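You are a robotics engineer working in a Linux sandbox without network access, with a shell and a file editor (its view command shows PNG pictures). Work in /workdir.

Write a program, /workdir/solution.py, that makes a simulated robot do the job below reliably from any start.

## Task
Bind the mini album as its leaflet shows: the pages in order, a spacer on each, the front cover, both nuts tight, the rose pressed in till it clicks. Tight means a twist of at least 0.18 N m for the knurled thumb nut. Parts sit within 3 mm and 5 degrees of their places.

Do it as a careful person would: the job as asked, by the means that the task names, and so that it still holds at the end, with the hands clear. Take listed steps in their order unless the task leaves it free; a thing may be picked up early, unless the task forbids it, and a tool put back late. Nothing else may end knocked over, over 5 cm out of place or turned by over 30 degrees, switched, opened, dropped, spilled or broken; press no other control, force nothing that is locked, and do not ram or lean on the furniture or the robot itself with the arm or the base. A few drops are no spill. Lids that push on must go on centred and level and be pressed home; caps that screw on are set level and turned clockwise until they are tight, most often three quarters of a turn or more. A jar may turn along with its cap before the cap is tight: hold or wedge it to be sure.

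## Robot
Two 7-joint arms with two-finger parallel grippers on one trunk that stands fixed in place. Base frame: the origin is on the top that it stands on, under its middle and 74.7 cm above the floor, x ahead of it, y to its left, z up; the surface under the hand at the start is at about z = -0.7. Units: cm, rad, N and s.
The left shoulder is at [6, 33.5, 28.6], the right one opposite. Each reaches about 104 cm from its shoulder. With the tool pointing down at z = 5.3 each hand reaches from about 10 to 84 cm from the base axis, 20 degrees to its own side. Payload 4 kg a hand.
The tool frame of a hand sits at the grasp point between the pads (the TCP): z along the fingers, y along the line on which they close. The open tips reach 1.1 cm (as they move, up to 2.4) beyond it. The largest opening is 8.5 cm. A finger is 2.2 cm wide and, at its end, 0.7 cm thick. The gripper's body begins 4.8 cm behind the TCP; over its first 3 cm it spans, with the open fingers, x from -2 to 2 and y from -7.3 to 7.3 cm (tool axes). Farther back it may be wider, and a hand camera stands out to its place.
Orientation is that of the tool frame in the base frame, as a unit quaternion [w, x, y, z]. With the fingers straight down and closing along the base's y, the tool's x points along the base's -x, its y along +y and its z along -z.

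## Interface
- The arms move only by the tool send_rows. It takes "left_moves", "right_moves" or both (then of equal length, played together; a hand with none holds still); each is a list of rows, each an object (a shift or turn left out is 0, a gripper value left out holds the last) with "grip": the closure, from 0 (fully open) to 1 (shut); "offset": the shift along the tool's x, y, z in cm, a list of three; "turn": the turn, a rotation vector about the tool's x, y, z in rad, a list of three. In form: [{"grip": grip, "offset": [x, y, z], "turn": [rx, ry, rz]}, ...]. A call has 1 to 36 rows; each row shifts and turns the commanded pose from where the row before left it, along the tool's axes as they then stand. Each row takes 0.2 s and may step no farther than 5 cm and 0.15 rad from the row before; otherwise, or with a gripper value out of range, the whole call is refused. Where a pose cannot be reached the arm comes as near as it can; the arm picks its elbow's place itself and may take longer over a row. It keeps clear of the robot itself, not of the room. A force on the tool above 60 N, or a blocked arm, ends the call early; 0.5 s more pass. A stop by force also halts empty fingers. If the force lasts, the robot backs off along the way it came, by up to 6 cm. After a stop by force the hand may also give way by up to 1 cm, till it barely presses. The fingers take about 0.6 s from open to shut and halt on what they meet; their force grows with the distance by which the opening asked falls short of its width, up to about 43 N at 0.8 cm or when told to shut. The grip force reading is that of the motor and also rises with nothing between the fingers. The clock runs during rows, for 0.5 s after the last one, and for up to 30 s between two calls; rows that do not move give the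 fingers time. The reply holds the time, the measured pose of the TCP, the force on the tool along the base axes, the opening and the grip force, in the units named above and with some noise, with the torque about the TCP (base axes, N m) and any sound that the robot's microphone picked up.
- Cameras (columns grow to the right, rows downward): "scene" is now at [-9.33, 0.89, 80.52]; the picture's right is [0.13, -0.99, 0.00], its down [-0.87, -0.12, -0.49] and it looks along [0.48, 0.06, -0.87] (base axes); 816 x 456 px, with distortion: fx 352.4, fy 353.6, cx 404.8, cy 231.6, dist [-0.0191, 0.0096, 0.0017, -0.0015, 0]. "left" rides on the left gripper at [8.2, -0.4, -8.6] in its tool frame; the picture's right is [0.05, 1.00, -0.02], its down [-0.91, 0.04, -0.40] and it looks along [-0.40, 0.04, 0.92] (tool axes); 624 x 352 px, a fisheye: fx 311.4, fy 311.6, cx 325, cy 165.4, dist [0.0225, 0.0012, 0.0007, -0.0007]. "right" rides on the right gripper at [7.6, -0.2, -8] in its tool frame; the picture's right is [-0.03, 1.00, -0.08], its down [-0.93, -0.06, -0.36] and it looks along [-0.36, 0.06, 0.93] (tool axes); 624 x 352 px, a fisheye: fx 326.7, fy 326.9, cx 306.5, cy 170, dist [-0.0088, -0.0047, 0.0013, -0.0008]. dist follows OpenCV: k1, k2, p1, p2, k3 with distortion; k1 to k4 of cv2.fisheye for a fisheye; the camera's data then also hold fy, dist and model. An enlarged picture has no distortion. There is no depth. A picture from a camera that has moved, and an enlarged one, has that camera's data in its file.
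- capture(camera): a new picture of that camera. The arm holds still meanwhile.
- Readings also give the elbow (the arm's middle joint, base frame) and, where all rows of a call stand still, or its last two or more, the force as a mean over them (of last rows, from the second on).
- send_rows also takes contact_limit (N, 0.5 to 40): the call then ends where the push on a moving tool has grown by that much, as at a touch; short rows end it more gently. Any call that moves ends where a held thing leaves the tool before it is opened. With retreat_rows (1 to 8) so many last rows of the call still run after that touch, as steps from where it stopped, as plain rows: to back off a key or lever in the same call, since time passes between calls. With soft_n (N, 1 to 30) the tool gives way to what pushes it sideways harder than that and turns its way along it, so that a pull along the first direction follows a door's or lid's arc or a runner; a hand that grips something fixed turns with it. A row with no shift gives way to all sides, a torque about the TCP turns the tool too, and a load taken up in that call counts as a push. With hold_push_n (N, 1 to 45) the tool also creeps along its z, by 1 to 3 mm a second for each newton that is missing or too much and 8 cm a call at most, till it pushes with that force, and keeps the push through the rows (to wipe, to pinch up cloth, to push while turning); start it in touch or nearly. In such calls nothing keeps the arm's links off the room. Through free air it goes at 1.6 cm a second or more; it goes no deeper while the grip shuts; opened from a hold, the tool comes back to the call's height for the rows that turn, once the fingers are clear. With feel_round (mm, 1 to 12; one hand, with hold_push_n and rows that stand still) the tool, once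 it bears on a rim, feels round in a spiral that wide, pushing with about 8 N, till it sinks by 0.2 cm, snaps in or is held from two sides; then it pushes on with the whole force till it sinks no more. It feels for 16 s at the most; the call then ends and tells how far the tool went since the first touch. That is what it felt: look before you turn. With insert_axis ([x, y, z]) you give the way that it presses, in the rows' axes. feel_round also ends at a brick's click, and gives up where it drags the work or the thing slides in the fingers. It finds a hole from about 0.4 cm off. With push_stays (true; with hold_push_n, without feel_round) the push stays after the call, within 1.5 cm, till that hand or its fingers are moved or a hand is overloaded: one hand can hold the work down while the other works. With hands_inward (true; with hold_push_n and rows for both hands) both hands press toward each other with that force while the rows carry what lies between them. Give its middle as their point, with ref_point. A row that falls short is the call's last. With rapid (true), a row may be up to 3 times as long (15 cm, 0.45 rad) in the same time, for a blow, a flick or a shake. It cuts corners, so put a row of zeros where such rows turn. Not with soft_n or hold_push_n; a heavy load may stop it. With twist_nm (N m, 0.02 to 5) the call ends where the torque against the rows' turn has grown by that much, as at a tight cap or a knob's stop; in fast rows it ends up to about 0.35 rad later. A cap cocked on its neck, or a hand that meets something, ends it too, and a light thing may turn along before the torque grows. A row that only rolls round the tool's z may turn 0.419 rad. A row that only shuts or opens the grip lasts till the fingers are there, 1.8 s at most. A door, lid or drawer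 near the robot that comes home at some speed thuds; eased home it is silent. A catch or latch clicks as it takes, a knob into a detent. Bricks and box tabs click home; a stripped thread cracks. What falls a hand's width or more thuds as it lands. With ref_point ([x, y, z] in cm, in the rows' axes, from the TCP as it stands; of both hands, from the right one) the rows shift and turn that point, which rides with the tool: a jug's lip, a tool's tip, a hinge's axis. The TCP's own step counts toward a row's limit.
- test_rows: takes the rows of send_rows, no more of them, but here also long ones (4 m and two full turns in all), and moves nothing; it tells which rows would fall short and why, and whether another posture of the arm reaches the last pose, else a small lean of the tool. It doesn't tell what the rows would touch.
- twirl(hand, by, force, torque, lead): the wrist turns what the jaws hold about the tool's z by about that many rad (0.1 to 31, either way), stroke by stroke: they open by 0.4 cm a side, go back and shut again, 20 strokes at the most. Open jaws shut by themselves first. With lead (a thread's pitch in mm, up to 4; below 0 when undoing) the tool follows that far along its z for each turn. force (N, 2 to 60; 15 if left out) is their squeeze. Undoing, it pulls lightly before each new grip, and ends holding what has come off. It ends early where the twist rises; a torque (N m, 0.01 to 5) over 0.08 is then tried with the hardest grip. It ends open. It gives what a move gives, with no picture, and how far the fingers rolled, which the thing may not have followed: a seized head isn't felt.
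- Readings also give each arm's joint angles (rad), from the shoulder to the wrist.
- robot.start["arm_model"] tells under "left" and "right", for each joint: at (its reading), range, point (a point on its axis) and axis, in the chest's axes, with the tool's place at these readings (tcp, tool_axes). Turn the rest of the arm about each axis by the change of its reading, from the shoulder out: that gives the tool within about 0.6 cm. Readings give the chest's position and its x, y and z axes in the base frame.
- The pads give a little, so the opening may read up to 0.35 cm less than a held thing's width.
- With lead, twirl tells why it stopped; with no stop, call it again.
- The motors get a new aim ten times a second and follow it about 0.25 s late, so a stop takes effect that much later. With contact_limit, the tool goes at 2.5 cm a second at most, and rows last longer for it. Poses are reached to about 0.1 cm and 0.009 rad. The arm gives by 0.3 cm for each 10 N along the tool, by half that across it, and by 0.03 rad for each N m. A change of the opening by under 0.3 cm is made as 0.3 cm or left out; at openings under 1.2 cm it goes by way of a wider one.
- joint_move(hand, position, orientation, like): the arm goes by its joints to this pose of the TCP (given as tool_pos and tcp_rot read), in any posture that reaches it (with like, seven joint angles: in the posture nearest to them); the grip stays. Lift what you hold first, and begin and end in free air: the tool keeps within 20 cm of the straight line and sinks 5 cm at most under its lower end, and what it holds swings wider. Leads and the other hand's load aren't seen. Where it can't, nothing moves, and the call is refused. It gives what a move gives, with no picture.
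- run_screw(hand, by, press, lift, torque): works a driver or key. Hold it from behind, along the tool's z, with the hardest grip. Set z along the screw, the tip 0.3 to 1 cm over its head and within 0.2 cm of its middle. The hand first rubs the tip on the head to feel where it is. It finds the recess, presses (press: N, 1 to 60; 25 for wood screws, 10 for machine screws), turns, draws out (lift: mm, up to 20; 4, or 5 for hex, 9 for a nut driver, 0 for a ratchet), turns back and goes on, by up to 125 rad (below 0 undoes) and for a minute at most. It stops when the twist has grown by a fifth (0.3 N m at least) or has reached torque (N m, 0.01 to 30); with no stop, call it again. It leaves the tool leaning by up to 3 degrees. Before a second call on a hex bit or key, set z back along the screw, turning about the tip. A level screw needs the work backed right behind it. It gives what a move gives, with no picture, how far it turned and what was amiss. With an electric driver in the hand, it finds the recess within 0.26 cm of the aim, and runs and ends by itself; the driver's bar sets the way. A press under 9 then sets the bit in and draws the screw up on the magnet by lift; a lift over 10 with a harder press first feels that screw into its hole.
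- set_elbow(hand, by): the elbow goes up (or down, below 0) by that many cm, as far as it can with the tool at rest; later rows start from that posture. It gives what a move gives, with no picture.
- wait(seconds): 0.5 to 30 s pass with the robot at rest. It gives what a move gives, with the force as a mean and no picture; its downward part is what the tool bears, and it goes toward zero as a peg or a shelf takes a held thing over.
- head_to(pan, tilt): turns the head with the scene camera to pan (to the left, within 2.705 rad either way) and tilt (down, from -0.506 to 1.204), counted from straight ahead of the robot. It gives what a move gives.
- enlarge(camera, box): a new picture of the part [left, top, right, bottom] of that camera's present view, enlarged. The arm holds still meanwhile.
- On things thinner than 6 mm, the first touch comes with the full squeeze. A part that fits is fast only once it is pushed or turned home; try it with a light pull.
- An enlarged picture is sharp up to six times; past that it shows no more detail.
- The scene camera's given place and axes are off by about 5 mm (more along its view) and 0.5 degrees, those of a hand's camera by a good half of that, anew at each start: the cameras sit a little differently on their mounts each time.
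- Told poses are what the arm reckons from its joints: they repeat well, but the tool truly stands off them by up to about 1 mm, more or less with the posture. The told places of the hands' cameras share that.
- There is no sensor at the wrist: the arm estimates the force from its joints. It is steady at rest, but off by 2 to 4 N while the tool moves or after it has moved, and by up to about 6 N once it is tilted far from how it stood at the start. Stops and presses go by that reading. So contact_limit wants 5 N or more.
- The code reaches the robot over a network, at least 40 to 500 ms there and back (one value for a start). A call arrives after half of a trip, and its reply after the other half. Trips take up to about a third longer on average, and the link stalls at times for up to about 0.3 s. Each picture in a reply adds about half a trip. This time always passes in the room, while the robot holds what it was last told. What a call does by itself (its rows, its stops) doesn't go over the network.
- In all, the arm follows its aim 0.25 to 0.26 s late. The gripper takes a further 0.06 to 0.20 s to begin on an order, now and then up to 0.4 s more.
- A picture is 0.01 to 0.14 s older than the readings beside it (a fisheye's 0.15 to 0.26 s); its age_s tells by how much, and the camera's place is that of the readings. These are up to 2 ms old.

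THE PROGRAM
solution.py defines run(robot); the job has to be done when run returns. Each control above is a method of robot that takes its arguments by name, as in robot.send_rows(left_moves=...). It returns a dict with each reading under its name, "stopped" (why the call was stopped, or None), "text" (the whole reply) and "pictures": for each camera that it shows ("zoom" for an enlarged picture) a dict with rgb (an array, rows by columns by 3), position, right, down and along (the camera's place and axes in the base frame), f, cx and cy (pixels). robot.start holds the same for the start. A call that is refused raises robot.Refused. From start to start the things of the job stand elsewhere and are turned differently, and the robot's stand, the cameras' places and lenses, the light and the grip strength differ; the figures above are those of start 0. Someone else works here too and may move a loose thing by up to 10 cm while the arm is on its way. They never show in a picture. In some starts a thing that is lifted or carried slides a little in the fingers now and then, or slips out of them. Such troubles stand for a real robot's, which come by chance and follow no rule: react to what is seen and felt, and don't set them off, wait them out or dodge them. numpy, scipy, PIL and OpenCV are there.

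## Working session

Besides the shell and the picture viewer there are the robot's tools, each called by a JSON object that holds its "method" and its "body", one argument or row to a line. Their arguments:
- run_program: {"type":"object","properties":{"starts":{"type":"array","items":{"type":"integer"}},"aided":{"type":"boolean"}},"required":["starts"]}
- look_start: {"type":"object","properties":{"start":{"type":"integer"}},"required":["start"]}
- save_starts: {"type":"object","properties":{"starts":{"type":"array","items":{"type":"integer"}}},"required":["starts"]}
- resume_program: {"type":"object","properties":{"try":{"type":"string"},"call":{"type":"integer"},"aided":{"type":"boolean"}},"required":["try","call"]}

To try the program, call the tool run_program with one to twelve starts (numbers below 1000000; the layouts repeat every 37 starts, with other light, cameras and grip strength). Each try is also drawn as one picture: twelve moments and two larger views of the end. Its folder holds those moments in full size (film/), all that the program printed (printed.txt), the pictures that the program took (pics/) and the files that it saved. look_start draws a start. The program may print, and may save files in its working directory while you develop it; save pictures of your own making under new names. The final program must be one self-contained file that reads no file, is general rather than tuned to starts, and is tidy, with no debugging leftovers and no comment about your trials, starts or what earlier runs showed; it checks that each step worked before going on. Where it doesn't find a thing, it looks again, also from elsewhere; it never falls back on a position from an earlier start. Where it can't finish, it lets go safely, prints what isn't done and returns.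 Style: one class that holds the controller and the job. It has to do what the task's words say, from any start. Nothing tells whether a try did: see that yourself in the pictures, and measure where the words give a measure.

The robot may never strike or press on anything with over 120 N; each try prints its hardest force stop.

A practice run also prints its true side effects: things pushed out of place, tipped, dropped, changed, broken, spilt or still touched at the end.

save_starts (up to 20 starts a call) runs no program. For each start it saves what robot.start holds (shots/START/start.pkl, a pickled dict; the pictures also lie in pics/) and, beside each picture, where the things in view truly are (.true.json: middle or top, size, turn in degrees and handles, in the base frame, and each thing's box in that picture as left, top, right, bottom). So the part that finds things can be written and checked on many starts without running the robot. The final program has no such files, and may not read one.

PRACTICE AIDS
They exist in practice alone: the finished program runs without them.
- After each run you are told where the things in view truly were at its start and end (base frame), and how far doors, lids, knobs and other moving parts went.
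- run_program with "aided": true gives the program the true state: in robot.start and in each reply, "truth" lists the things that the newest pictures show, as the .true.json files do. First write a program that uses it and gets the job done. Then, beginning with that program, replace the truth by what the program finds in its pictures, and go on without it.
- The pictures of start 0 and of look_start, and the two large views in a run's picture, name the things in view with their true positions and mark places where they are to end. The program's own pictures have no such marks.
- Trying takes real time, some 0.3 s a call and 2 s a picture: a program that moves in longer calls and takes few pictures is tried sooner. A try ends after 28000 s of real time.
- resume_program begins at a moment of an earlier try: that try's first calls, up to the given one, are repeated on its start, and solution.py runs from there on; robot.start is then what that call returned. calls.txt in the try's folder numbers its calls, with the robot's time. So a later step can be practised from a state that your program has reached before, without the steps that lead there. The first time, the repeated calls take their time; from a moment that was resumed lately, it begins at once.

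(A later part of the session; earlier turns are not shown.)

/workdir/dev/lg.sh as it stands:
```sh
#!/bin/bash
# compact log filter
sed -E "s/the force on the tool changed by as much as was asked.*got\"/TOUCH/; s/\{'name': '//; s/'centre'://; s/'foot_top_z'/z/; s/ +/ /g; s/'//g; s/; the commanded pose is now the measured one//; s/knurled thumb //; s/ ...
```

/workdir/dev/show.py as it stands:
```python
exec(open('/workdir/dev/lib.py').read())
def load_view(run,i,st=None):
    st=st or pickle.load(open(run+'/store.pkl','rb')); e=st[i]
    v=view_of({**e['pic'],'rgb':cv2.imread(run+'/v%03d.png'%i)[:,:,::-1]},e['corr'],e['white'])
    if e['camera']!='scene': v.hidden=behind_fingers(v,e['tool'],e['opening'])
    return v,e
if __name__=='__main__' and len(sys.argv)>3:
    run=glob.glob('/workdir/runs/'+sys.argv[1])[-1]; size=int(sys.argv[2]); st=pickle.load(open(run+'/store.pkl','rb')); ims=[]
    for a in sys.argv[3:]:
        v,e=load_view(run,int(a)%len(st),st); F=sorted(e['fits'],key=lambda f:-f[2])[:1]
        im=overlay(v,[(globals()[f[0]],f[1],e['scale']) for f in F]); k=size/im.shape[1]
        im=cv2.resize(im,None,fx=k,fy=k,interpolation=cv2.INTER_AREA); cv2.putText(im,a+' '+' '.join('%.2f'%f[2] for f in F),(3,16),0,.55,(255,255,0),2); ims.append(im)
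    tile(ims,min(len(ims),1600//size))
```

```bash
cd /workdir; grep -n "checkpoint\|TROUBLE\|AIM OFF\|swing off" runs/018_start1/log.txt | dev/lg.sh 150; sed -n '/checkpoint 11/,$p' runs/018_start1/log.txt | dev/lg.sh 210
```

```text
1: 2 7.1 swing off [-0.252 0.005 -0.257 -0.004 0.005 -0.002 -0.007]
6: 58 93.6 ==== checkpoint 0 laying in the red page 02:00:07 cpu 5
22: 99 144.0 ==== checkpoint 1 laying in the spacer 02:01:13 cpu 8
29: 114 168.5 TROUBLE in swing the spacer has slipped out of the fingers
42: 151 218.0 ==== checkpoint 2 laying in the orange page 02:02:38 cpu 11
55: 183 258.6 ==== checkpoint 3 laying in the spacer 02:03:29 cpu 13
69: 218 305.6 ==== checkpoint 4 laying in the green page 02:04:29 cpu 15
82: 251 353.6 ==== checkpoint 5 laying in the spacer 02:05:39 cpu 19
84: 254 364.7 swing off [0.27 -0.008 0.258 0.008 0.014 -0. -0.012]
96: 284 404.8 ==== checkpoint 6 laying in the blue page 02:06:37 cpu 20
110: 319 447.9 ==== checkpoint 7 laying in the spacer 02:07:28 cpu 23
127: 374 516.6 ==== checkpoint 8 laying in the purple page 02:08:45 cpu 28
140: 406 557.7 ==== checkpoint 9 laying in the spacer 02:09:33 cpu 31
157: 461 626.2 ==== checkpoint 10 laying in the front cover 02:11:02 cpu 36
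170: 494 668.5 ==== checkpoint 11 setting on the first nut 02:12:04 cpu 40
184: 539 729.8 ==== checkpoint 12 tightening the first nut 02:13:31 cpu 42
211: 572 830.8 ==== checkpoint 13 setting on the second nut 02:21:32 cpu 42
212: 577 838.9 TROUBLE in call joint_move was refused: it found no way there; nothing moved
213: 579 846.9 swing off [0.289 -0.008 0.299 0.012 -0.01 -0.004 0.017]
227: 610 885.3 ==== checkpoint 14 tightening the second nut 02:23:06 cpu 44
253: 641 979.6 ==== checkpoint 15 trying the first nut again 02:31:09 cpu 44
258: 653 1000.5 ==== checkpoint 16 pressing in the rose 02:31:38 cpu 44
275: 691 1049.3 AIM OFF [-0.03 0.12 -1.56]
278: 694 1051.8 ==== checkpoint end 02:34:19 cpu 45
 494 668.5 ==== checkpoint 11 setting on the first nut 02:12:04 cpu 40
 511 695.7 plan 2 right cost 3.5 side 0.79 lean 0.00 turn 3.14 [-1.015 0.299 -0.002 2.262 0.001 0.58 1.587] [21.79 -58.12 1.87] [-0. -0. -0.211]
 515 701.3 look_at v133 nut [0.83] [-0.18 0.08 -0.79] [-0. 0.001 0. ] | album: [-0.01 -44.65 0.89] [-0.001 0.001 0. ]
 519 705.2 look_at v134 nut [0.94] [0. -0. -0.05] [0. -0.001 0. ] | album: [-0.01 -44.65 0.84] [-0.001 0. 0. ]
 521 708.2 lower 1.20 short 0.00 [-0.1, 0.3, 0.1] err [0.01 -0.003 -0.028]
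 522 709.2 shut 2.39 72.7 [-0.2, 0.3, 0.2]
 526 716.7 look_at v135 nut [0.88, 0.27] [-0. -0.04 -0.02] [0.005 0.001 0. ] | album: [-1.2 2.19 9.82] [-0.003 -0.006 -3.141]
 528 718.1 fit v136 POSTS 0.85 [-0.04 0.05 0.01] [-0. 0. -0.006]
 532 721.5 look_at v137 nut [0.92, 0.22] [-0.01 -0.01 -0.01] [-0. 0.002 0. ] | album: [-3.38 0.05 8. ] [-0.004 -0. 3.137]
 533 724.0 send_rows ["stopped in row 7 (right hand): TOUCH] [-0.1, 0.0, -0.4]
 534 725.3 send_rows ["stopped in row 3 (right hand): TOUCH] [-0.4, -0.2, -0.5]
 534 725.3 lower 1.22 short 0.34 [-0.4, -0.2, -0.5] err [0. 0. 0.]
 539 729.8 look_at v138 nut [0.92] [-0.06 0.06 0.32] [0.004 -0.003 0. ] | album: [-3.39 0.06 7.13] [0.004 -0.003 0. ]
 539 729.8 inspect nut [-0.06 0.06 0.32] [0.004 -0.003 0. ] [(album, [29.8, -19.5, 6.0], -102.0, [5.2, 6.8], 2), (knurl, [27.6, -13.6, 6.8], 144.0, [6.3, 7.4], 0)]
 539 729.8 ==== checkpoint 12 tightening the first nut 02:13:31 cpu 42
 543 740.3 look_at v139 nut [0.9] [-0.01 0.02 0.48] [-0.004 0.001 0. ] | album: [-3.33 0.02 7.09] [-0.004 0.001 0. ]
 545 744.3 lower 3.09 short 0.00 [-0.2, 0.4, -0.1] err [0.011 -0.048 -0.011]
 546 746.9 roll 3.4 -2.50 -> -2.50 q7 1.61 q3 -0.96 w 3.38 0.0 F [-0.1, 0.4, -1.5] Tz -0.15 tips [-3.25 -0.02 5.95] room 4.3
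 547 751.9 roll 2.2 5.00 -> 5.00 q7 -1.91 q3 0.68 w 2.36 18.2 F [-1.9, 1.4, 0.1] Tz -0.21 tips [-3.37 0.01 5.9 ] room 4.1
 548 756.6 roll 3.4 -5.00 -> -5.00 q7 1.34 q3 -1.30 w 3.34 0.1 F [-0.3, -0.3, -1.0] Tz -0.13 tips [-3.3 -0.05 5.93] room 4.3
 549 761.6 roll 2.2 5.00 -> 5.00 q7 -1.71 q3 0.92 w 2.36 19.1 F [-0.4, 1.6, -1.5] Tz 0.03 tips [-3.36 0.01 5.88] room 4.0
 550 766.2 roll 3.4 -5.00 -> -5.00 q7 1.32 q3 -1.32 w 3.34 0.1 F [-0.6, 0.2, -0.3] Tz 0.01 tips [-3.25 -0.01 5.95] room 4.3
 551 770.8 roll 2.2 5.00 -> 5.00 q7 -1.87 q3 0.74 w 2.36 19.9 F [1.4, 1.2, 0.8] Tz -0.31 tips [-3.31 0.04 5.86] room 4.0
 552 775.5 roll 3.4 -5.00 -> -5.00 q7 1.35 q3 -1.30 w 3.34 0.0 F [-0.2, 0.5, -0.8] Tz -0.12 tips [-3.28 0.04 5.94] room 4.3
 553 780.4 roll 2.2 5.00 -> 5.00 q7 -1.75 q3 0.88 w 2.36 18.7 F [-0.5, -0.4, -1.3] Tz -0.16 tips [-3.32 0.03 5.88] room 4.1
 554 785.0 roll 3.4 -5.00 -> -5.00 q7 1.41 q3 -1.23 w 3.34 0.0 F [0.2, 0.5, -2.7] Tz -0.08 tips [-3.27 -0.02 5.91] room 4.3
 555 789.9 roll 2.2 5.00 -> 5.00 q7 -1.99 q3 0.59 w 2.36 20.2 F [-0.5, 1.8, -1.6] Tz -0.08 tips [-3.34 0. 5.87] room 4.1
 556 794.6 roll 3.4 -5.00 -> -5.00 q7 1.41 q3 -1.21 w 3.38 0.1 F [-1.3, -0.3, 1.0] Tz -0.12 tips [-3.3 0.03 5.95] room 4.3
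 557 799.5 roll 2.2 5.00 -> 5.00 q7 -1.84 q3 0.76 w 2.36 19.4 F [0.0, 2.2, 0.6] Tz -0.01 tips [-3.37 0.03 5.82] room 4.1
 558 800.7 roll 0.0 0.02 -> 0.02 q7 -1.85 q3 0.76 w 2.36 68.3 F [0.5, 1.8, 0.0] Tz -0.08 tips [-3.35 0.04 5.82] room 4.0
 559 801.7 is_tight False -0.08
 560 806.2 roll 3.4 -5.00 -> -5.00 q7 1.38 q3 -1.23 w 3.31 0.0 F [-0.3, -0.9, -1.4] Tz -0.07 tips [-3.22 0.01 5.93] room 4.3
 561 810.9 roll 2.2 5.00 -> 5.00 q7 -1.99 q3 0.62 w 2.36 12.8 F [0.2, -0.2, 0.1] Tz -0.04 tips [-3.35 -0. 5.83] room 4.0
 562 812.1 roll 0.0 0.02 -> 0.02 q7 -2.00 q3 0.62 w 2.36 67.3 F [0.1, -0.5, 0.2] Tz 0.02 tips [-3.34 0. 5.83] room 4.0
 564 814.7 roll 0.0 0.03 -> 0.03 q7 -2.03 q3 0.63 w 2.36 72.3 F [0.3, -1.1, -0.2] Tz -0.1 tips [-3.34 0. 5.84] room 4.0
 566 817.1 roll 0.0 0.04 -> 0.04 q7 -2.05 q3 0.64 w 2.39 72.7 F [0.2, -0.1, -0.6] Tz -0.11 tips [-3.34 0. 5.84] room 4.1
 567 818.1 is_tight False -0.15
 568 822.5 roll 3.4 -5.00 -> -5.00 q7 1.29 q3 -1.23 w 3.34 0.0 F [0.3, -1.0, -1.7] Tz -0.13 tips [-3.28 -0.03 5.93] room 4.3
 569 827.2 roll 2.2 5.00 -> 5.00 q7 -1.79 q3 0.97 w 2.47 23.6 F [0.4, -0.2, 2.4] Tz 0.13 tips [-3.35 0.1 5.95] room 3.4
 570 828.8 roll 0.0 0.02 -> 0.02 q7 -1.79 q3 0.96 w 2.47 68.9 F [1.0, 0.7, 2.9] Tz 0.54 tips [-3.35 0.09 5.95] room 3.4
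 571 829.8 is_tight True -0.07
 572 830.8 ==== checkpoint 13 setting on the second nut 02:21:32 cpu 42
 577 838.9 TROUBLE in call joint_move was refused: it found no way there; nothing moved
 579 846.9 swing off [0.289 -0.008 0.299 0.012 -0.01 -0.004 0.017]
 582 849.1 plan 1 right cost 4.0 side 2.36 lean 0.00 turn 3.14 [-0.974 0.221 0.373 2.404 -0.164 0.541 -2.658] [13.15 -56.89 2.09] [0.005 -0.003 -0.211]
 586 855.0 look_at v144 nut [0.83] [0.34 0.31 -0.94] [-0.001 0.001 0. ] | album: [-8.2 -45.02 0.96] [0.004 -0.001 0. ]
 590 859.1 look_at v145 nut [0.86, 0.19] [0.04 -0. -0.14] [-0.003 -0.001 0. ] | album: [-8.16 -45.02 0.82] [0.001 -0.002 0. ]
 592 862.1 lower 1.20 short 0.00 [-0.2, 0.0, -0.2] err [-0.003 0.02 -0.015]
 593 863.3 shut 2.47 72.7 [0.1, -0.1, 0.1]
 597 871.8 look_at v146 nut [0.88, 0.3] [-0.03 0.08 -0.02] [-0.001 -0.001 0. ] | album: [1.19 2.03 9.85] [0.006 0.003 -3.141]
 599 873.1 fit v147 POSTS 0.79 [-0.02 -0.07 0.01] [0. -0. -0.001]
 603 876.6 look_at v148 nut [0.89, 0.18] [0.01 -0.03 -0. ] [-0.004 -0.007 -0. ] | album: [3.28 -0.07 7.99] [-0.005 0.009 -3.141]
 604 879.2 send_rows ["stopped in row 7 (right hand): TOUCH] [-0.9, 0.6, 0.5]
 605 880.6 send_rows ["stopped in row 3 (right hand): TOUCH] [-1.3, 0.5, 0.4]
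 605 880.6 lower 1.20 short 0.33 [-1.3, 0.5, 0.4] err [0. 0. 0.]
 610 885.3 look_at v149 nut [0.9] [0.02 -0.07 0.27] [0.002 -0.002 -0. ] | album: [3.35 -0.07 7.09] [0.002 -0.002 -0. ]
 610 885.3 inspect nut [0.02 -0.07 0.27] [0.002 -0.002 -0. ] [(album, [29.8, -19.6, 6.0], -102.0, [5.3, 6.8], 1), (knurl, [27.6, -13.7, 6.3], -162.0, [5.7, 6.9], 0), (knurl, [34.2, -15.1, 6.8], 143.0, [6.3, 7.4
 610 885.3 ==== checkpoint 14 tightening the second nut 02:23:06 cpu 44
 614 892.6 look_at v150 nut [0.92] [0.02 -0.06 0.49] [-0.003 0.002 0. ] | album: [3.35 -0.06 7.1 ] [-0.003 0.002 0. ]
 616 896.4 lower 3.09 short 0.00 [0.1, 0.4, -0.2] err [-0.02 -0.016 -0.061]
 617 899.0 roll 3.4 -2.50 -> -2.50 q7 1.55 q3 -1.09 w 3.34 0.1 F [-0.3, 0.6, -1.7] Tz -0.11 tips [3.32 0.08 5.99] room 4.3
 618 903.8 roll 2.2 5.00 -> 5.00 q7 -1.52 q3 1.19 w 2.36 18.8 F [-1.7, -0.1, 1.0] Tz 0.04 tips [3.33 0.04 5.87] room 2.8
 619 908.4 roll 3.4 -5.00 -> -5.00 q7 1.39 q3 -1.31 w 3.34 0.0 F [-2.2, -0.4, -1.4] Tz 0.04 tips [3.35 0.05 5.93] room 4.3
 620 913.2 roll 2.2 5.00 -> 5.00 q7 -1.47 q3 1.26 w 2.36 18.4 F [-1.3, -3.0, -1.4] Tz -0.07 tips [3.3 -0.02 5.84] room 1.4
 621 917.8 roll 3.4 -5.00 -> -5.00 q7 1.43 q3 -1.25 w 3.34 0.1 F [0.6, 0.4, -1.3] Tz -0.11 tips [3.42 0.02 5.93] room 4.3
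 622 922.6 roll 2.2 5.00 -> 5.00 q7 -1.42 q3 1.33 w 2.36 18.4 F [-1.4, 0.2, 0.2] Tz -0.02 tips [3.32 0.03 5.83] room 0.3
 623 927.2 roll 3.4 -5.00 -> -5.00 q7 1.49 q3 -1.18 w 3.38 0.0 F [-0.5, 1.4, -1.0] Tz -0.07 tips [3.35 0.08 5.98] room 4.3
 624 932.0 roll 2.2 5.00 -> 5.00 q7 -1.46 q3 1.28 w 2.36 17.7 F [-2.1, -2.9, -0.2] Tz -0.08 tips [3.3 0.02 5.85] room 1.1
 625 936.6 roll 3.4 -5.00 -> -5.00 q7 1.49 q3 -1.18 w 3.38 0.0 F [-0.1, -0.6, -0.6] Tz 0.0 tips [3.39 0.01 5.91] room 4.3
 626 941.2 roll 2.2 5.00 -> 5.00 q7 -1.48 q3 1.25 w 2.36 19.3 F [-1.1, -0.2, -1.1] Tz -0.13 tips [3.3 0. 5.84] room 1.7
 627 945.8 roll 3.4 -5.00 -> -5.00 q7 1.42 q3 -1.28 w 3.38 0.1 F [-0.6, 0.1, 0.7] Tz 0.0 tips [3.34 0.05 5.97] room 4.4
 628 950.6 roll 2.2 5.00 -> 5.00 q7 -1.50 q3 1.22 w 2.36 18.5 F [-0.7, -1.0, -0.7] Tz -0.04 tips [3.31 0.04 5.87] room 2.2
 629 951.8 roll 0.0 0.02 -> 0.02 q7 -1.52 q3 1.22 w 2.36 68.9 F [-0.4, -0.8, -0.6] Tz -0.06 tips [3.32 0.04 5.86] room 2.2
 630 953.1 is_tight False -0.1
 631 957.6 roll 3.4 -5.00 -> -5.00 q7 1.44 q3 -1.21 w 3.34 0.0 F [-0.2, 0.1, -0.6] Tz 0.0 tips [3.37 0.03 5.96] room 4.3
 632 962.4 roll 2.2 5.00 -> 5.00 q7 -1.46 q3 1.32 w 2.36 12.7 F [-2.2, -2.1, -0.8] Tz -0.18 tips [3.24 0.08 5.92] room 0.5
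 633 963.8 roll 0.0 0.02 -> 0.02 q7 -1.46 q3 1.32 w 2.36 67.4 F [-1.2, -1.3, -1.3] Tz -0.13 tips [3.31 -0. 5.83] room 0.6
 635 966.2 roll 0.0 0.03 -> 0.03 q7 -1.49 q3 1.33 w 2.36 73.1 F [-2.3, -0.8, -1.4] Tz -0.21 tips [3.31 0.01 5.94] room 0.5
 636 967.2 is_tight False -0.27
 637 971.6 roll 3.4 -5.00 -> -5.00 q7 1.42 q3 -1.18 w 3.31 0.0 F [0.3, -0.4, -0.9] Tz -0.11 tips [3.36 -0.01 6.01] room 4.4
 638 976.2 roll 2.2 5.00 -> 5.00 q7 -1.55 q3 1.26 w 2.43 20.0 F [-1.2, 0.1, 1.6] Tz 0.09 tips [3.32 0.02 6. ] room 1.6
 639 977.6 roll 0.0 0.02 -> 0.02 q7 -1.56 q3 1.26 w 2.43 68.2 F [-1.1, -1.3, 1.7] Tz 0.39 tips [3.32 0.03 6.01] room 1.6
 640 978.6 is_tight True -0.04
 641 979.6 ==== checkpoint 15 trying the first nut again 02:31:09 cpu 44
 648 993.0 look_at v151 nut [0.9, 0.36] [0.02 0.03 -0.03] [-0.001 0.002 -0. ] | album: [-3.3 0.03 6.58] [-0.001 0.002 -0. ]
 650 997.1 lower 3.09 short 0.00 [-1.1, -0.5, -0.1] err [0.001 -0.008 0.009]
 651 998.5 roll 0.0 0.02 -> 0.02 q7 -0.02 q3 -0.01 w 2.43 72.5 F [-0.8, -0.1, -0.3] Tz 0.29 tips [-3.36 0. 5.91] room 4.3
 652 999.5 is_tight True -0.03
 653 1000.5 ==== checkpoint 16 pressing in the rose 02:31:38 cpu 44
 655 1004.5 plan 1 right cost 3.8 side 2.36 lean 0.00 turn 0.00 [0.428 0.486 -0. 1.917 0.001 0.737 1.719] [43.13 -15.96 0.85] [0. -0.001 -0.209]
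 659 1013.2 look_at v153 rose [0.89] [-0.77 0.37 0.5 ] [0.001 -0. -0. ] | album: [11.43 1.33 1.16] [0.001 -0.002 0.002]
 663 1017.3 look_at v154 rose [0.89] [-0.01 0.02 0.05] [-0.001 -0. -0. ] | album: [11.42 1.36 1.21] [-0. -0.002 0.002]
 665 1020.3 lower 1.20 short 0.00 [-0.2, -0.2, -0.1] err [-0.049 -0.028 -0.064]
 666 1021.5 shut 3.04 72.8 [-0.1, -0.2, 0.2]
 670 1026.9 look_at v155 rose [0.7] [-0.02 0.05 -0.02] [0.006 -0.006 -0. ] | album: [1.35 -8.73 9.55] [0.006 -0.006 0.002]
 672 1028.2 look_at v156 front cover [0.79, 0.79] [0.07 -0. -0.08] [-0.004 -0. -0.003] | album: [0.07 -0. 5.38] [-0.004 -0. -0.003]
 675 1031.0 look_at v157 rose [0.78] [-0.01 -0.03 0.01] [0.005 -0.015 0. ] | album: [-0.69 -6.71 7.97] [0.002 -0.018 -0.007]
 678 1033.0 look_at v158 rose [0.8] [-0.03 -0.02 0.01] [0.003 -0.008 0. ] | album: [-0.68 -6.58 7.94] [0.002 -0.007 0.002]
 681 1035.1 look_at v159 rose [0.8] [-0.01 0.02 0.01] [-0.001 -0.008 0. ] | album: [-0.73 -6.7 7.96] [-0.006 -0.012 -0.007]
 684 1037.4 look_at v160 rose [0.8] [0. -0.01 0.01] [0.002 -0.008 0. ] | album: [-0.74 -6.63 8.01] [-0.001 -0.006 0.002]
 685 1039.6 send_rows ["stopped in row 6 (right hand): TOUCH] [-1.8, -1.7, 2.9]
 686 1041.2 send_rows [heard: snap, "stopped in row 3 (right hand): TOUCH] [-2.1, -1.8, 0.9]
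 687 1042.7 send_rows ["stopped in row 3 (right hand): TOUCH] [-2.0, -2.3, 0.5]
 687 1042.7 lower 1.10 short 0.34 [-2.0, -2.3, 0.5] err [0. 0. 0.]
 689 1046.3 push (45,) {} [-5.7, -7.3, 44.8] tips [-0.66 -6.7 6.42] True
 691 1049.3 AIM OFF [-0.03 0.12 -1.56]
 694 1051.8 look_at v161 rose [0.58] [-0.01 0.1 0.22] [-0.003 -0.002 -0. ] | album: [-0.77 -6.56 7.34] [-0.003 -0.002 -0. ]
 694 1051.8 inspect rose [-0.01 0.1 0.22] [-0.003 -0.002 -0. ] [(album, [29.8, -19.6, 6.0], -102.0, [5.4, 6.6], 0), (knurl, [27.6, -13.7, 6.3], -161.0, [5.7, 6.9], 0), (knurl, [34.1, -15.1, 6.3], -163.0, [5.7, 
 694 1051.8 ==== checkpoint end 02:34:19 cpu 45
```

View /workdir/runs/018_start1/film.png

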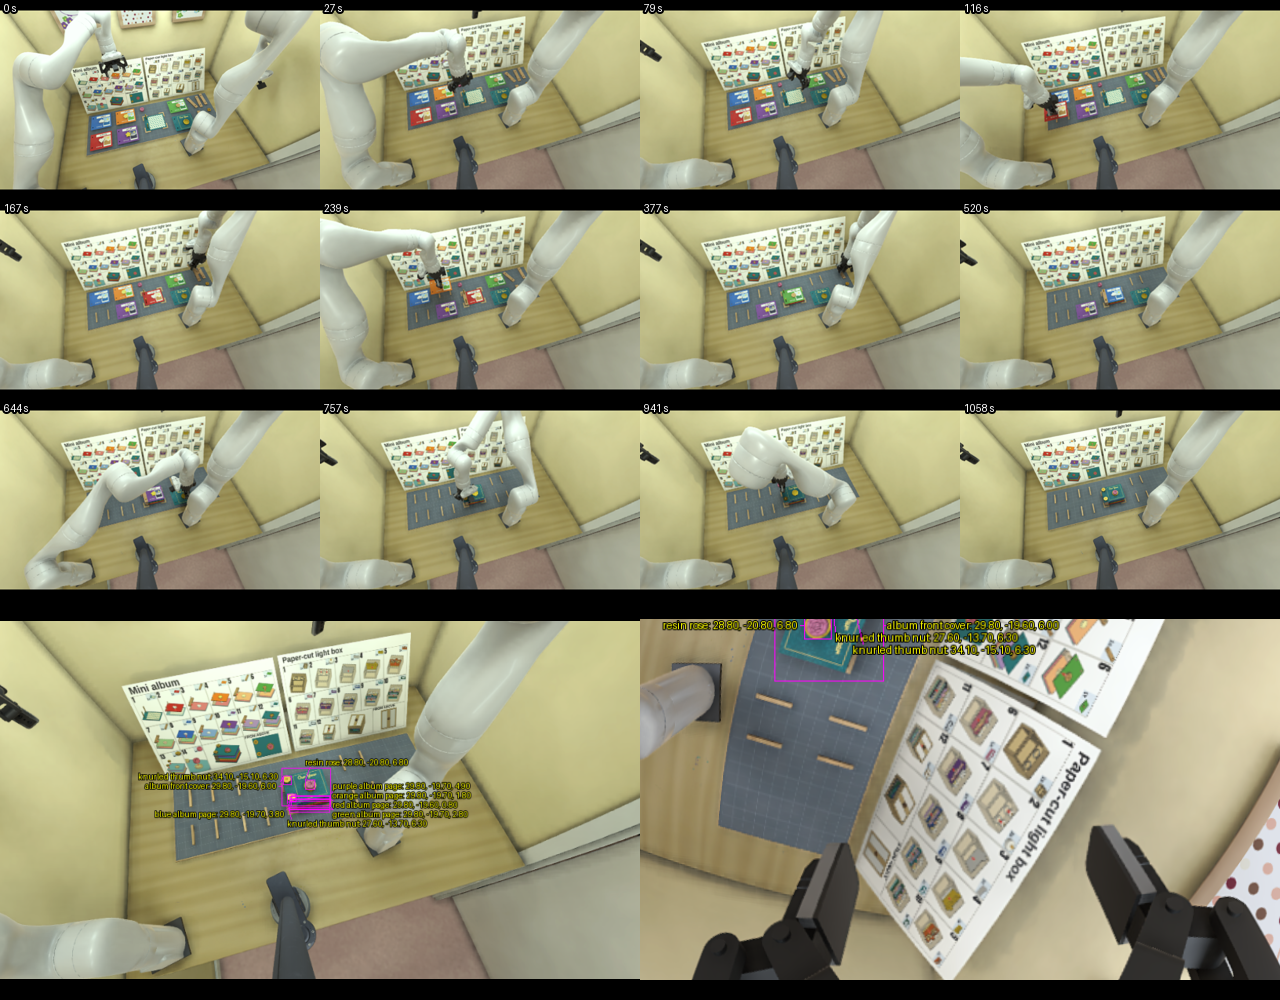

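```bash
cd /workdir && cat > dev/q.py <<'E'
exec(open('/workdir/dev/show.py').read().split("if __name__")[0])
for run in ('018_start1','013_start3','013_start5','013_start9','012_start0'):
    st=pickle.load(open('runs/%s/store.pkl'%run,'rb')); print(run)
    last=None
    for i,e in enumerate(st):
        r=[(t['centre'],t['yaw'],t['tilt']) for t in e['truth'] or [] if t['name'].startswith('resin')]
        if r and r!=last: print(' ',i,e['call'],r); last=r
E
python3 dev/q.py; python3 dev/show.py 018_start1 400 153 154 155 156 157 158 160 161
```

```text
018_start1
  0 5 [([42.3, -15.4, 0.9], -102.0, 0)]
  155 670 [([30.4, -23.2, 9.2], -121.0, 0)]
  157 675 [([28.8, -20.8, 7.7], -121.0, 1)]
  158 678 [([28.8, -20.7, 7.7], -121.0, 1)]
  159 681 [([28.8, -20.8, 7.7], -121.0, 2)]
  160 684 [([28.8, -20.7, 7.7], -121.0, 2)]
  161 694 [([28.8, -20.8, 6.8], -121.0, 0)]
013_start3
  0 5 [([41.5, 3.0, 0.8], -81.0, 0)]
  141 556 [([31.6, -9.6, 9.2], -85.0, 0)]
  143 561 [([31.2, -6.6, 7.5], -85.0, 1)]
  144 568 [([41.6, 3.0, 0.8], -81.0, 0)]
  147 583 [([31.6, -9.6, 9.2], -81.0, 0)]
  149 588 [([31.1, -6.6, 7.5], -80.0, 1)]
  150 591 [([31.2, -6.6, 7.5], -80.0, 1)]
  151 594 [([31.2, -6.6, 7.5], -80.0, 2)]
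  152 597 [([31.1, -6.6, 7.5], -80.0, 2)]
  153 600 [([31.2, -6.7, 7.5], -80.0, 2)]
  154 604 [([31.2, -6.7, 6.7], -80.0, 2)]
  155 607 [([31.0, -6.6, 6.6], -79.0, 2)]
  156 617 [([31.1, -6.7, 6.6], -79.0, 1)]
013_start5
  0 5 [([41.3, 13.4, 1.7], -94.0, 0)]
  156 615 [([31.2, 5.8, 10.0], -100.0, 0)]
  158 620 [([28.3, 6.0, 8.7], -100.0, 2)]
  160 626 [([28.3, 5.9, 8.0], -100.0, 2)]
  161 629 [([28.3, 5.9, 7.8], -99.0, 2)]
  162 639 [([28.3, 5.9, 7.9], -99.0, 1)]
013_start9
  0 5 [([40.1, 25.5, 1.6], -81.0, 0)]
  151 585 [([31.2, 18.2, 9.8], -81.0, 0)]
  153 590 [([29.5, 15.9, 8.3], -81.0, 1)]
  154 593 [([29.6, 15.9, 8.3], -81.0, 1)]
  155 596 [([29.6, 15.8, 7.6], -81.0, 1)]
  156 599 [([29.5, 15.8, 7.4], -81.0, 1)]
  157 609 [([29.6, 15.8, 7.4], -81.0, 0)]
012_start0
  0 442 [([44.5, 12.7, 1.0], -99.0, 0)]
```

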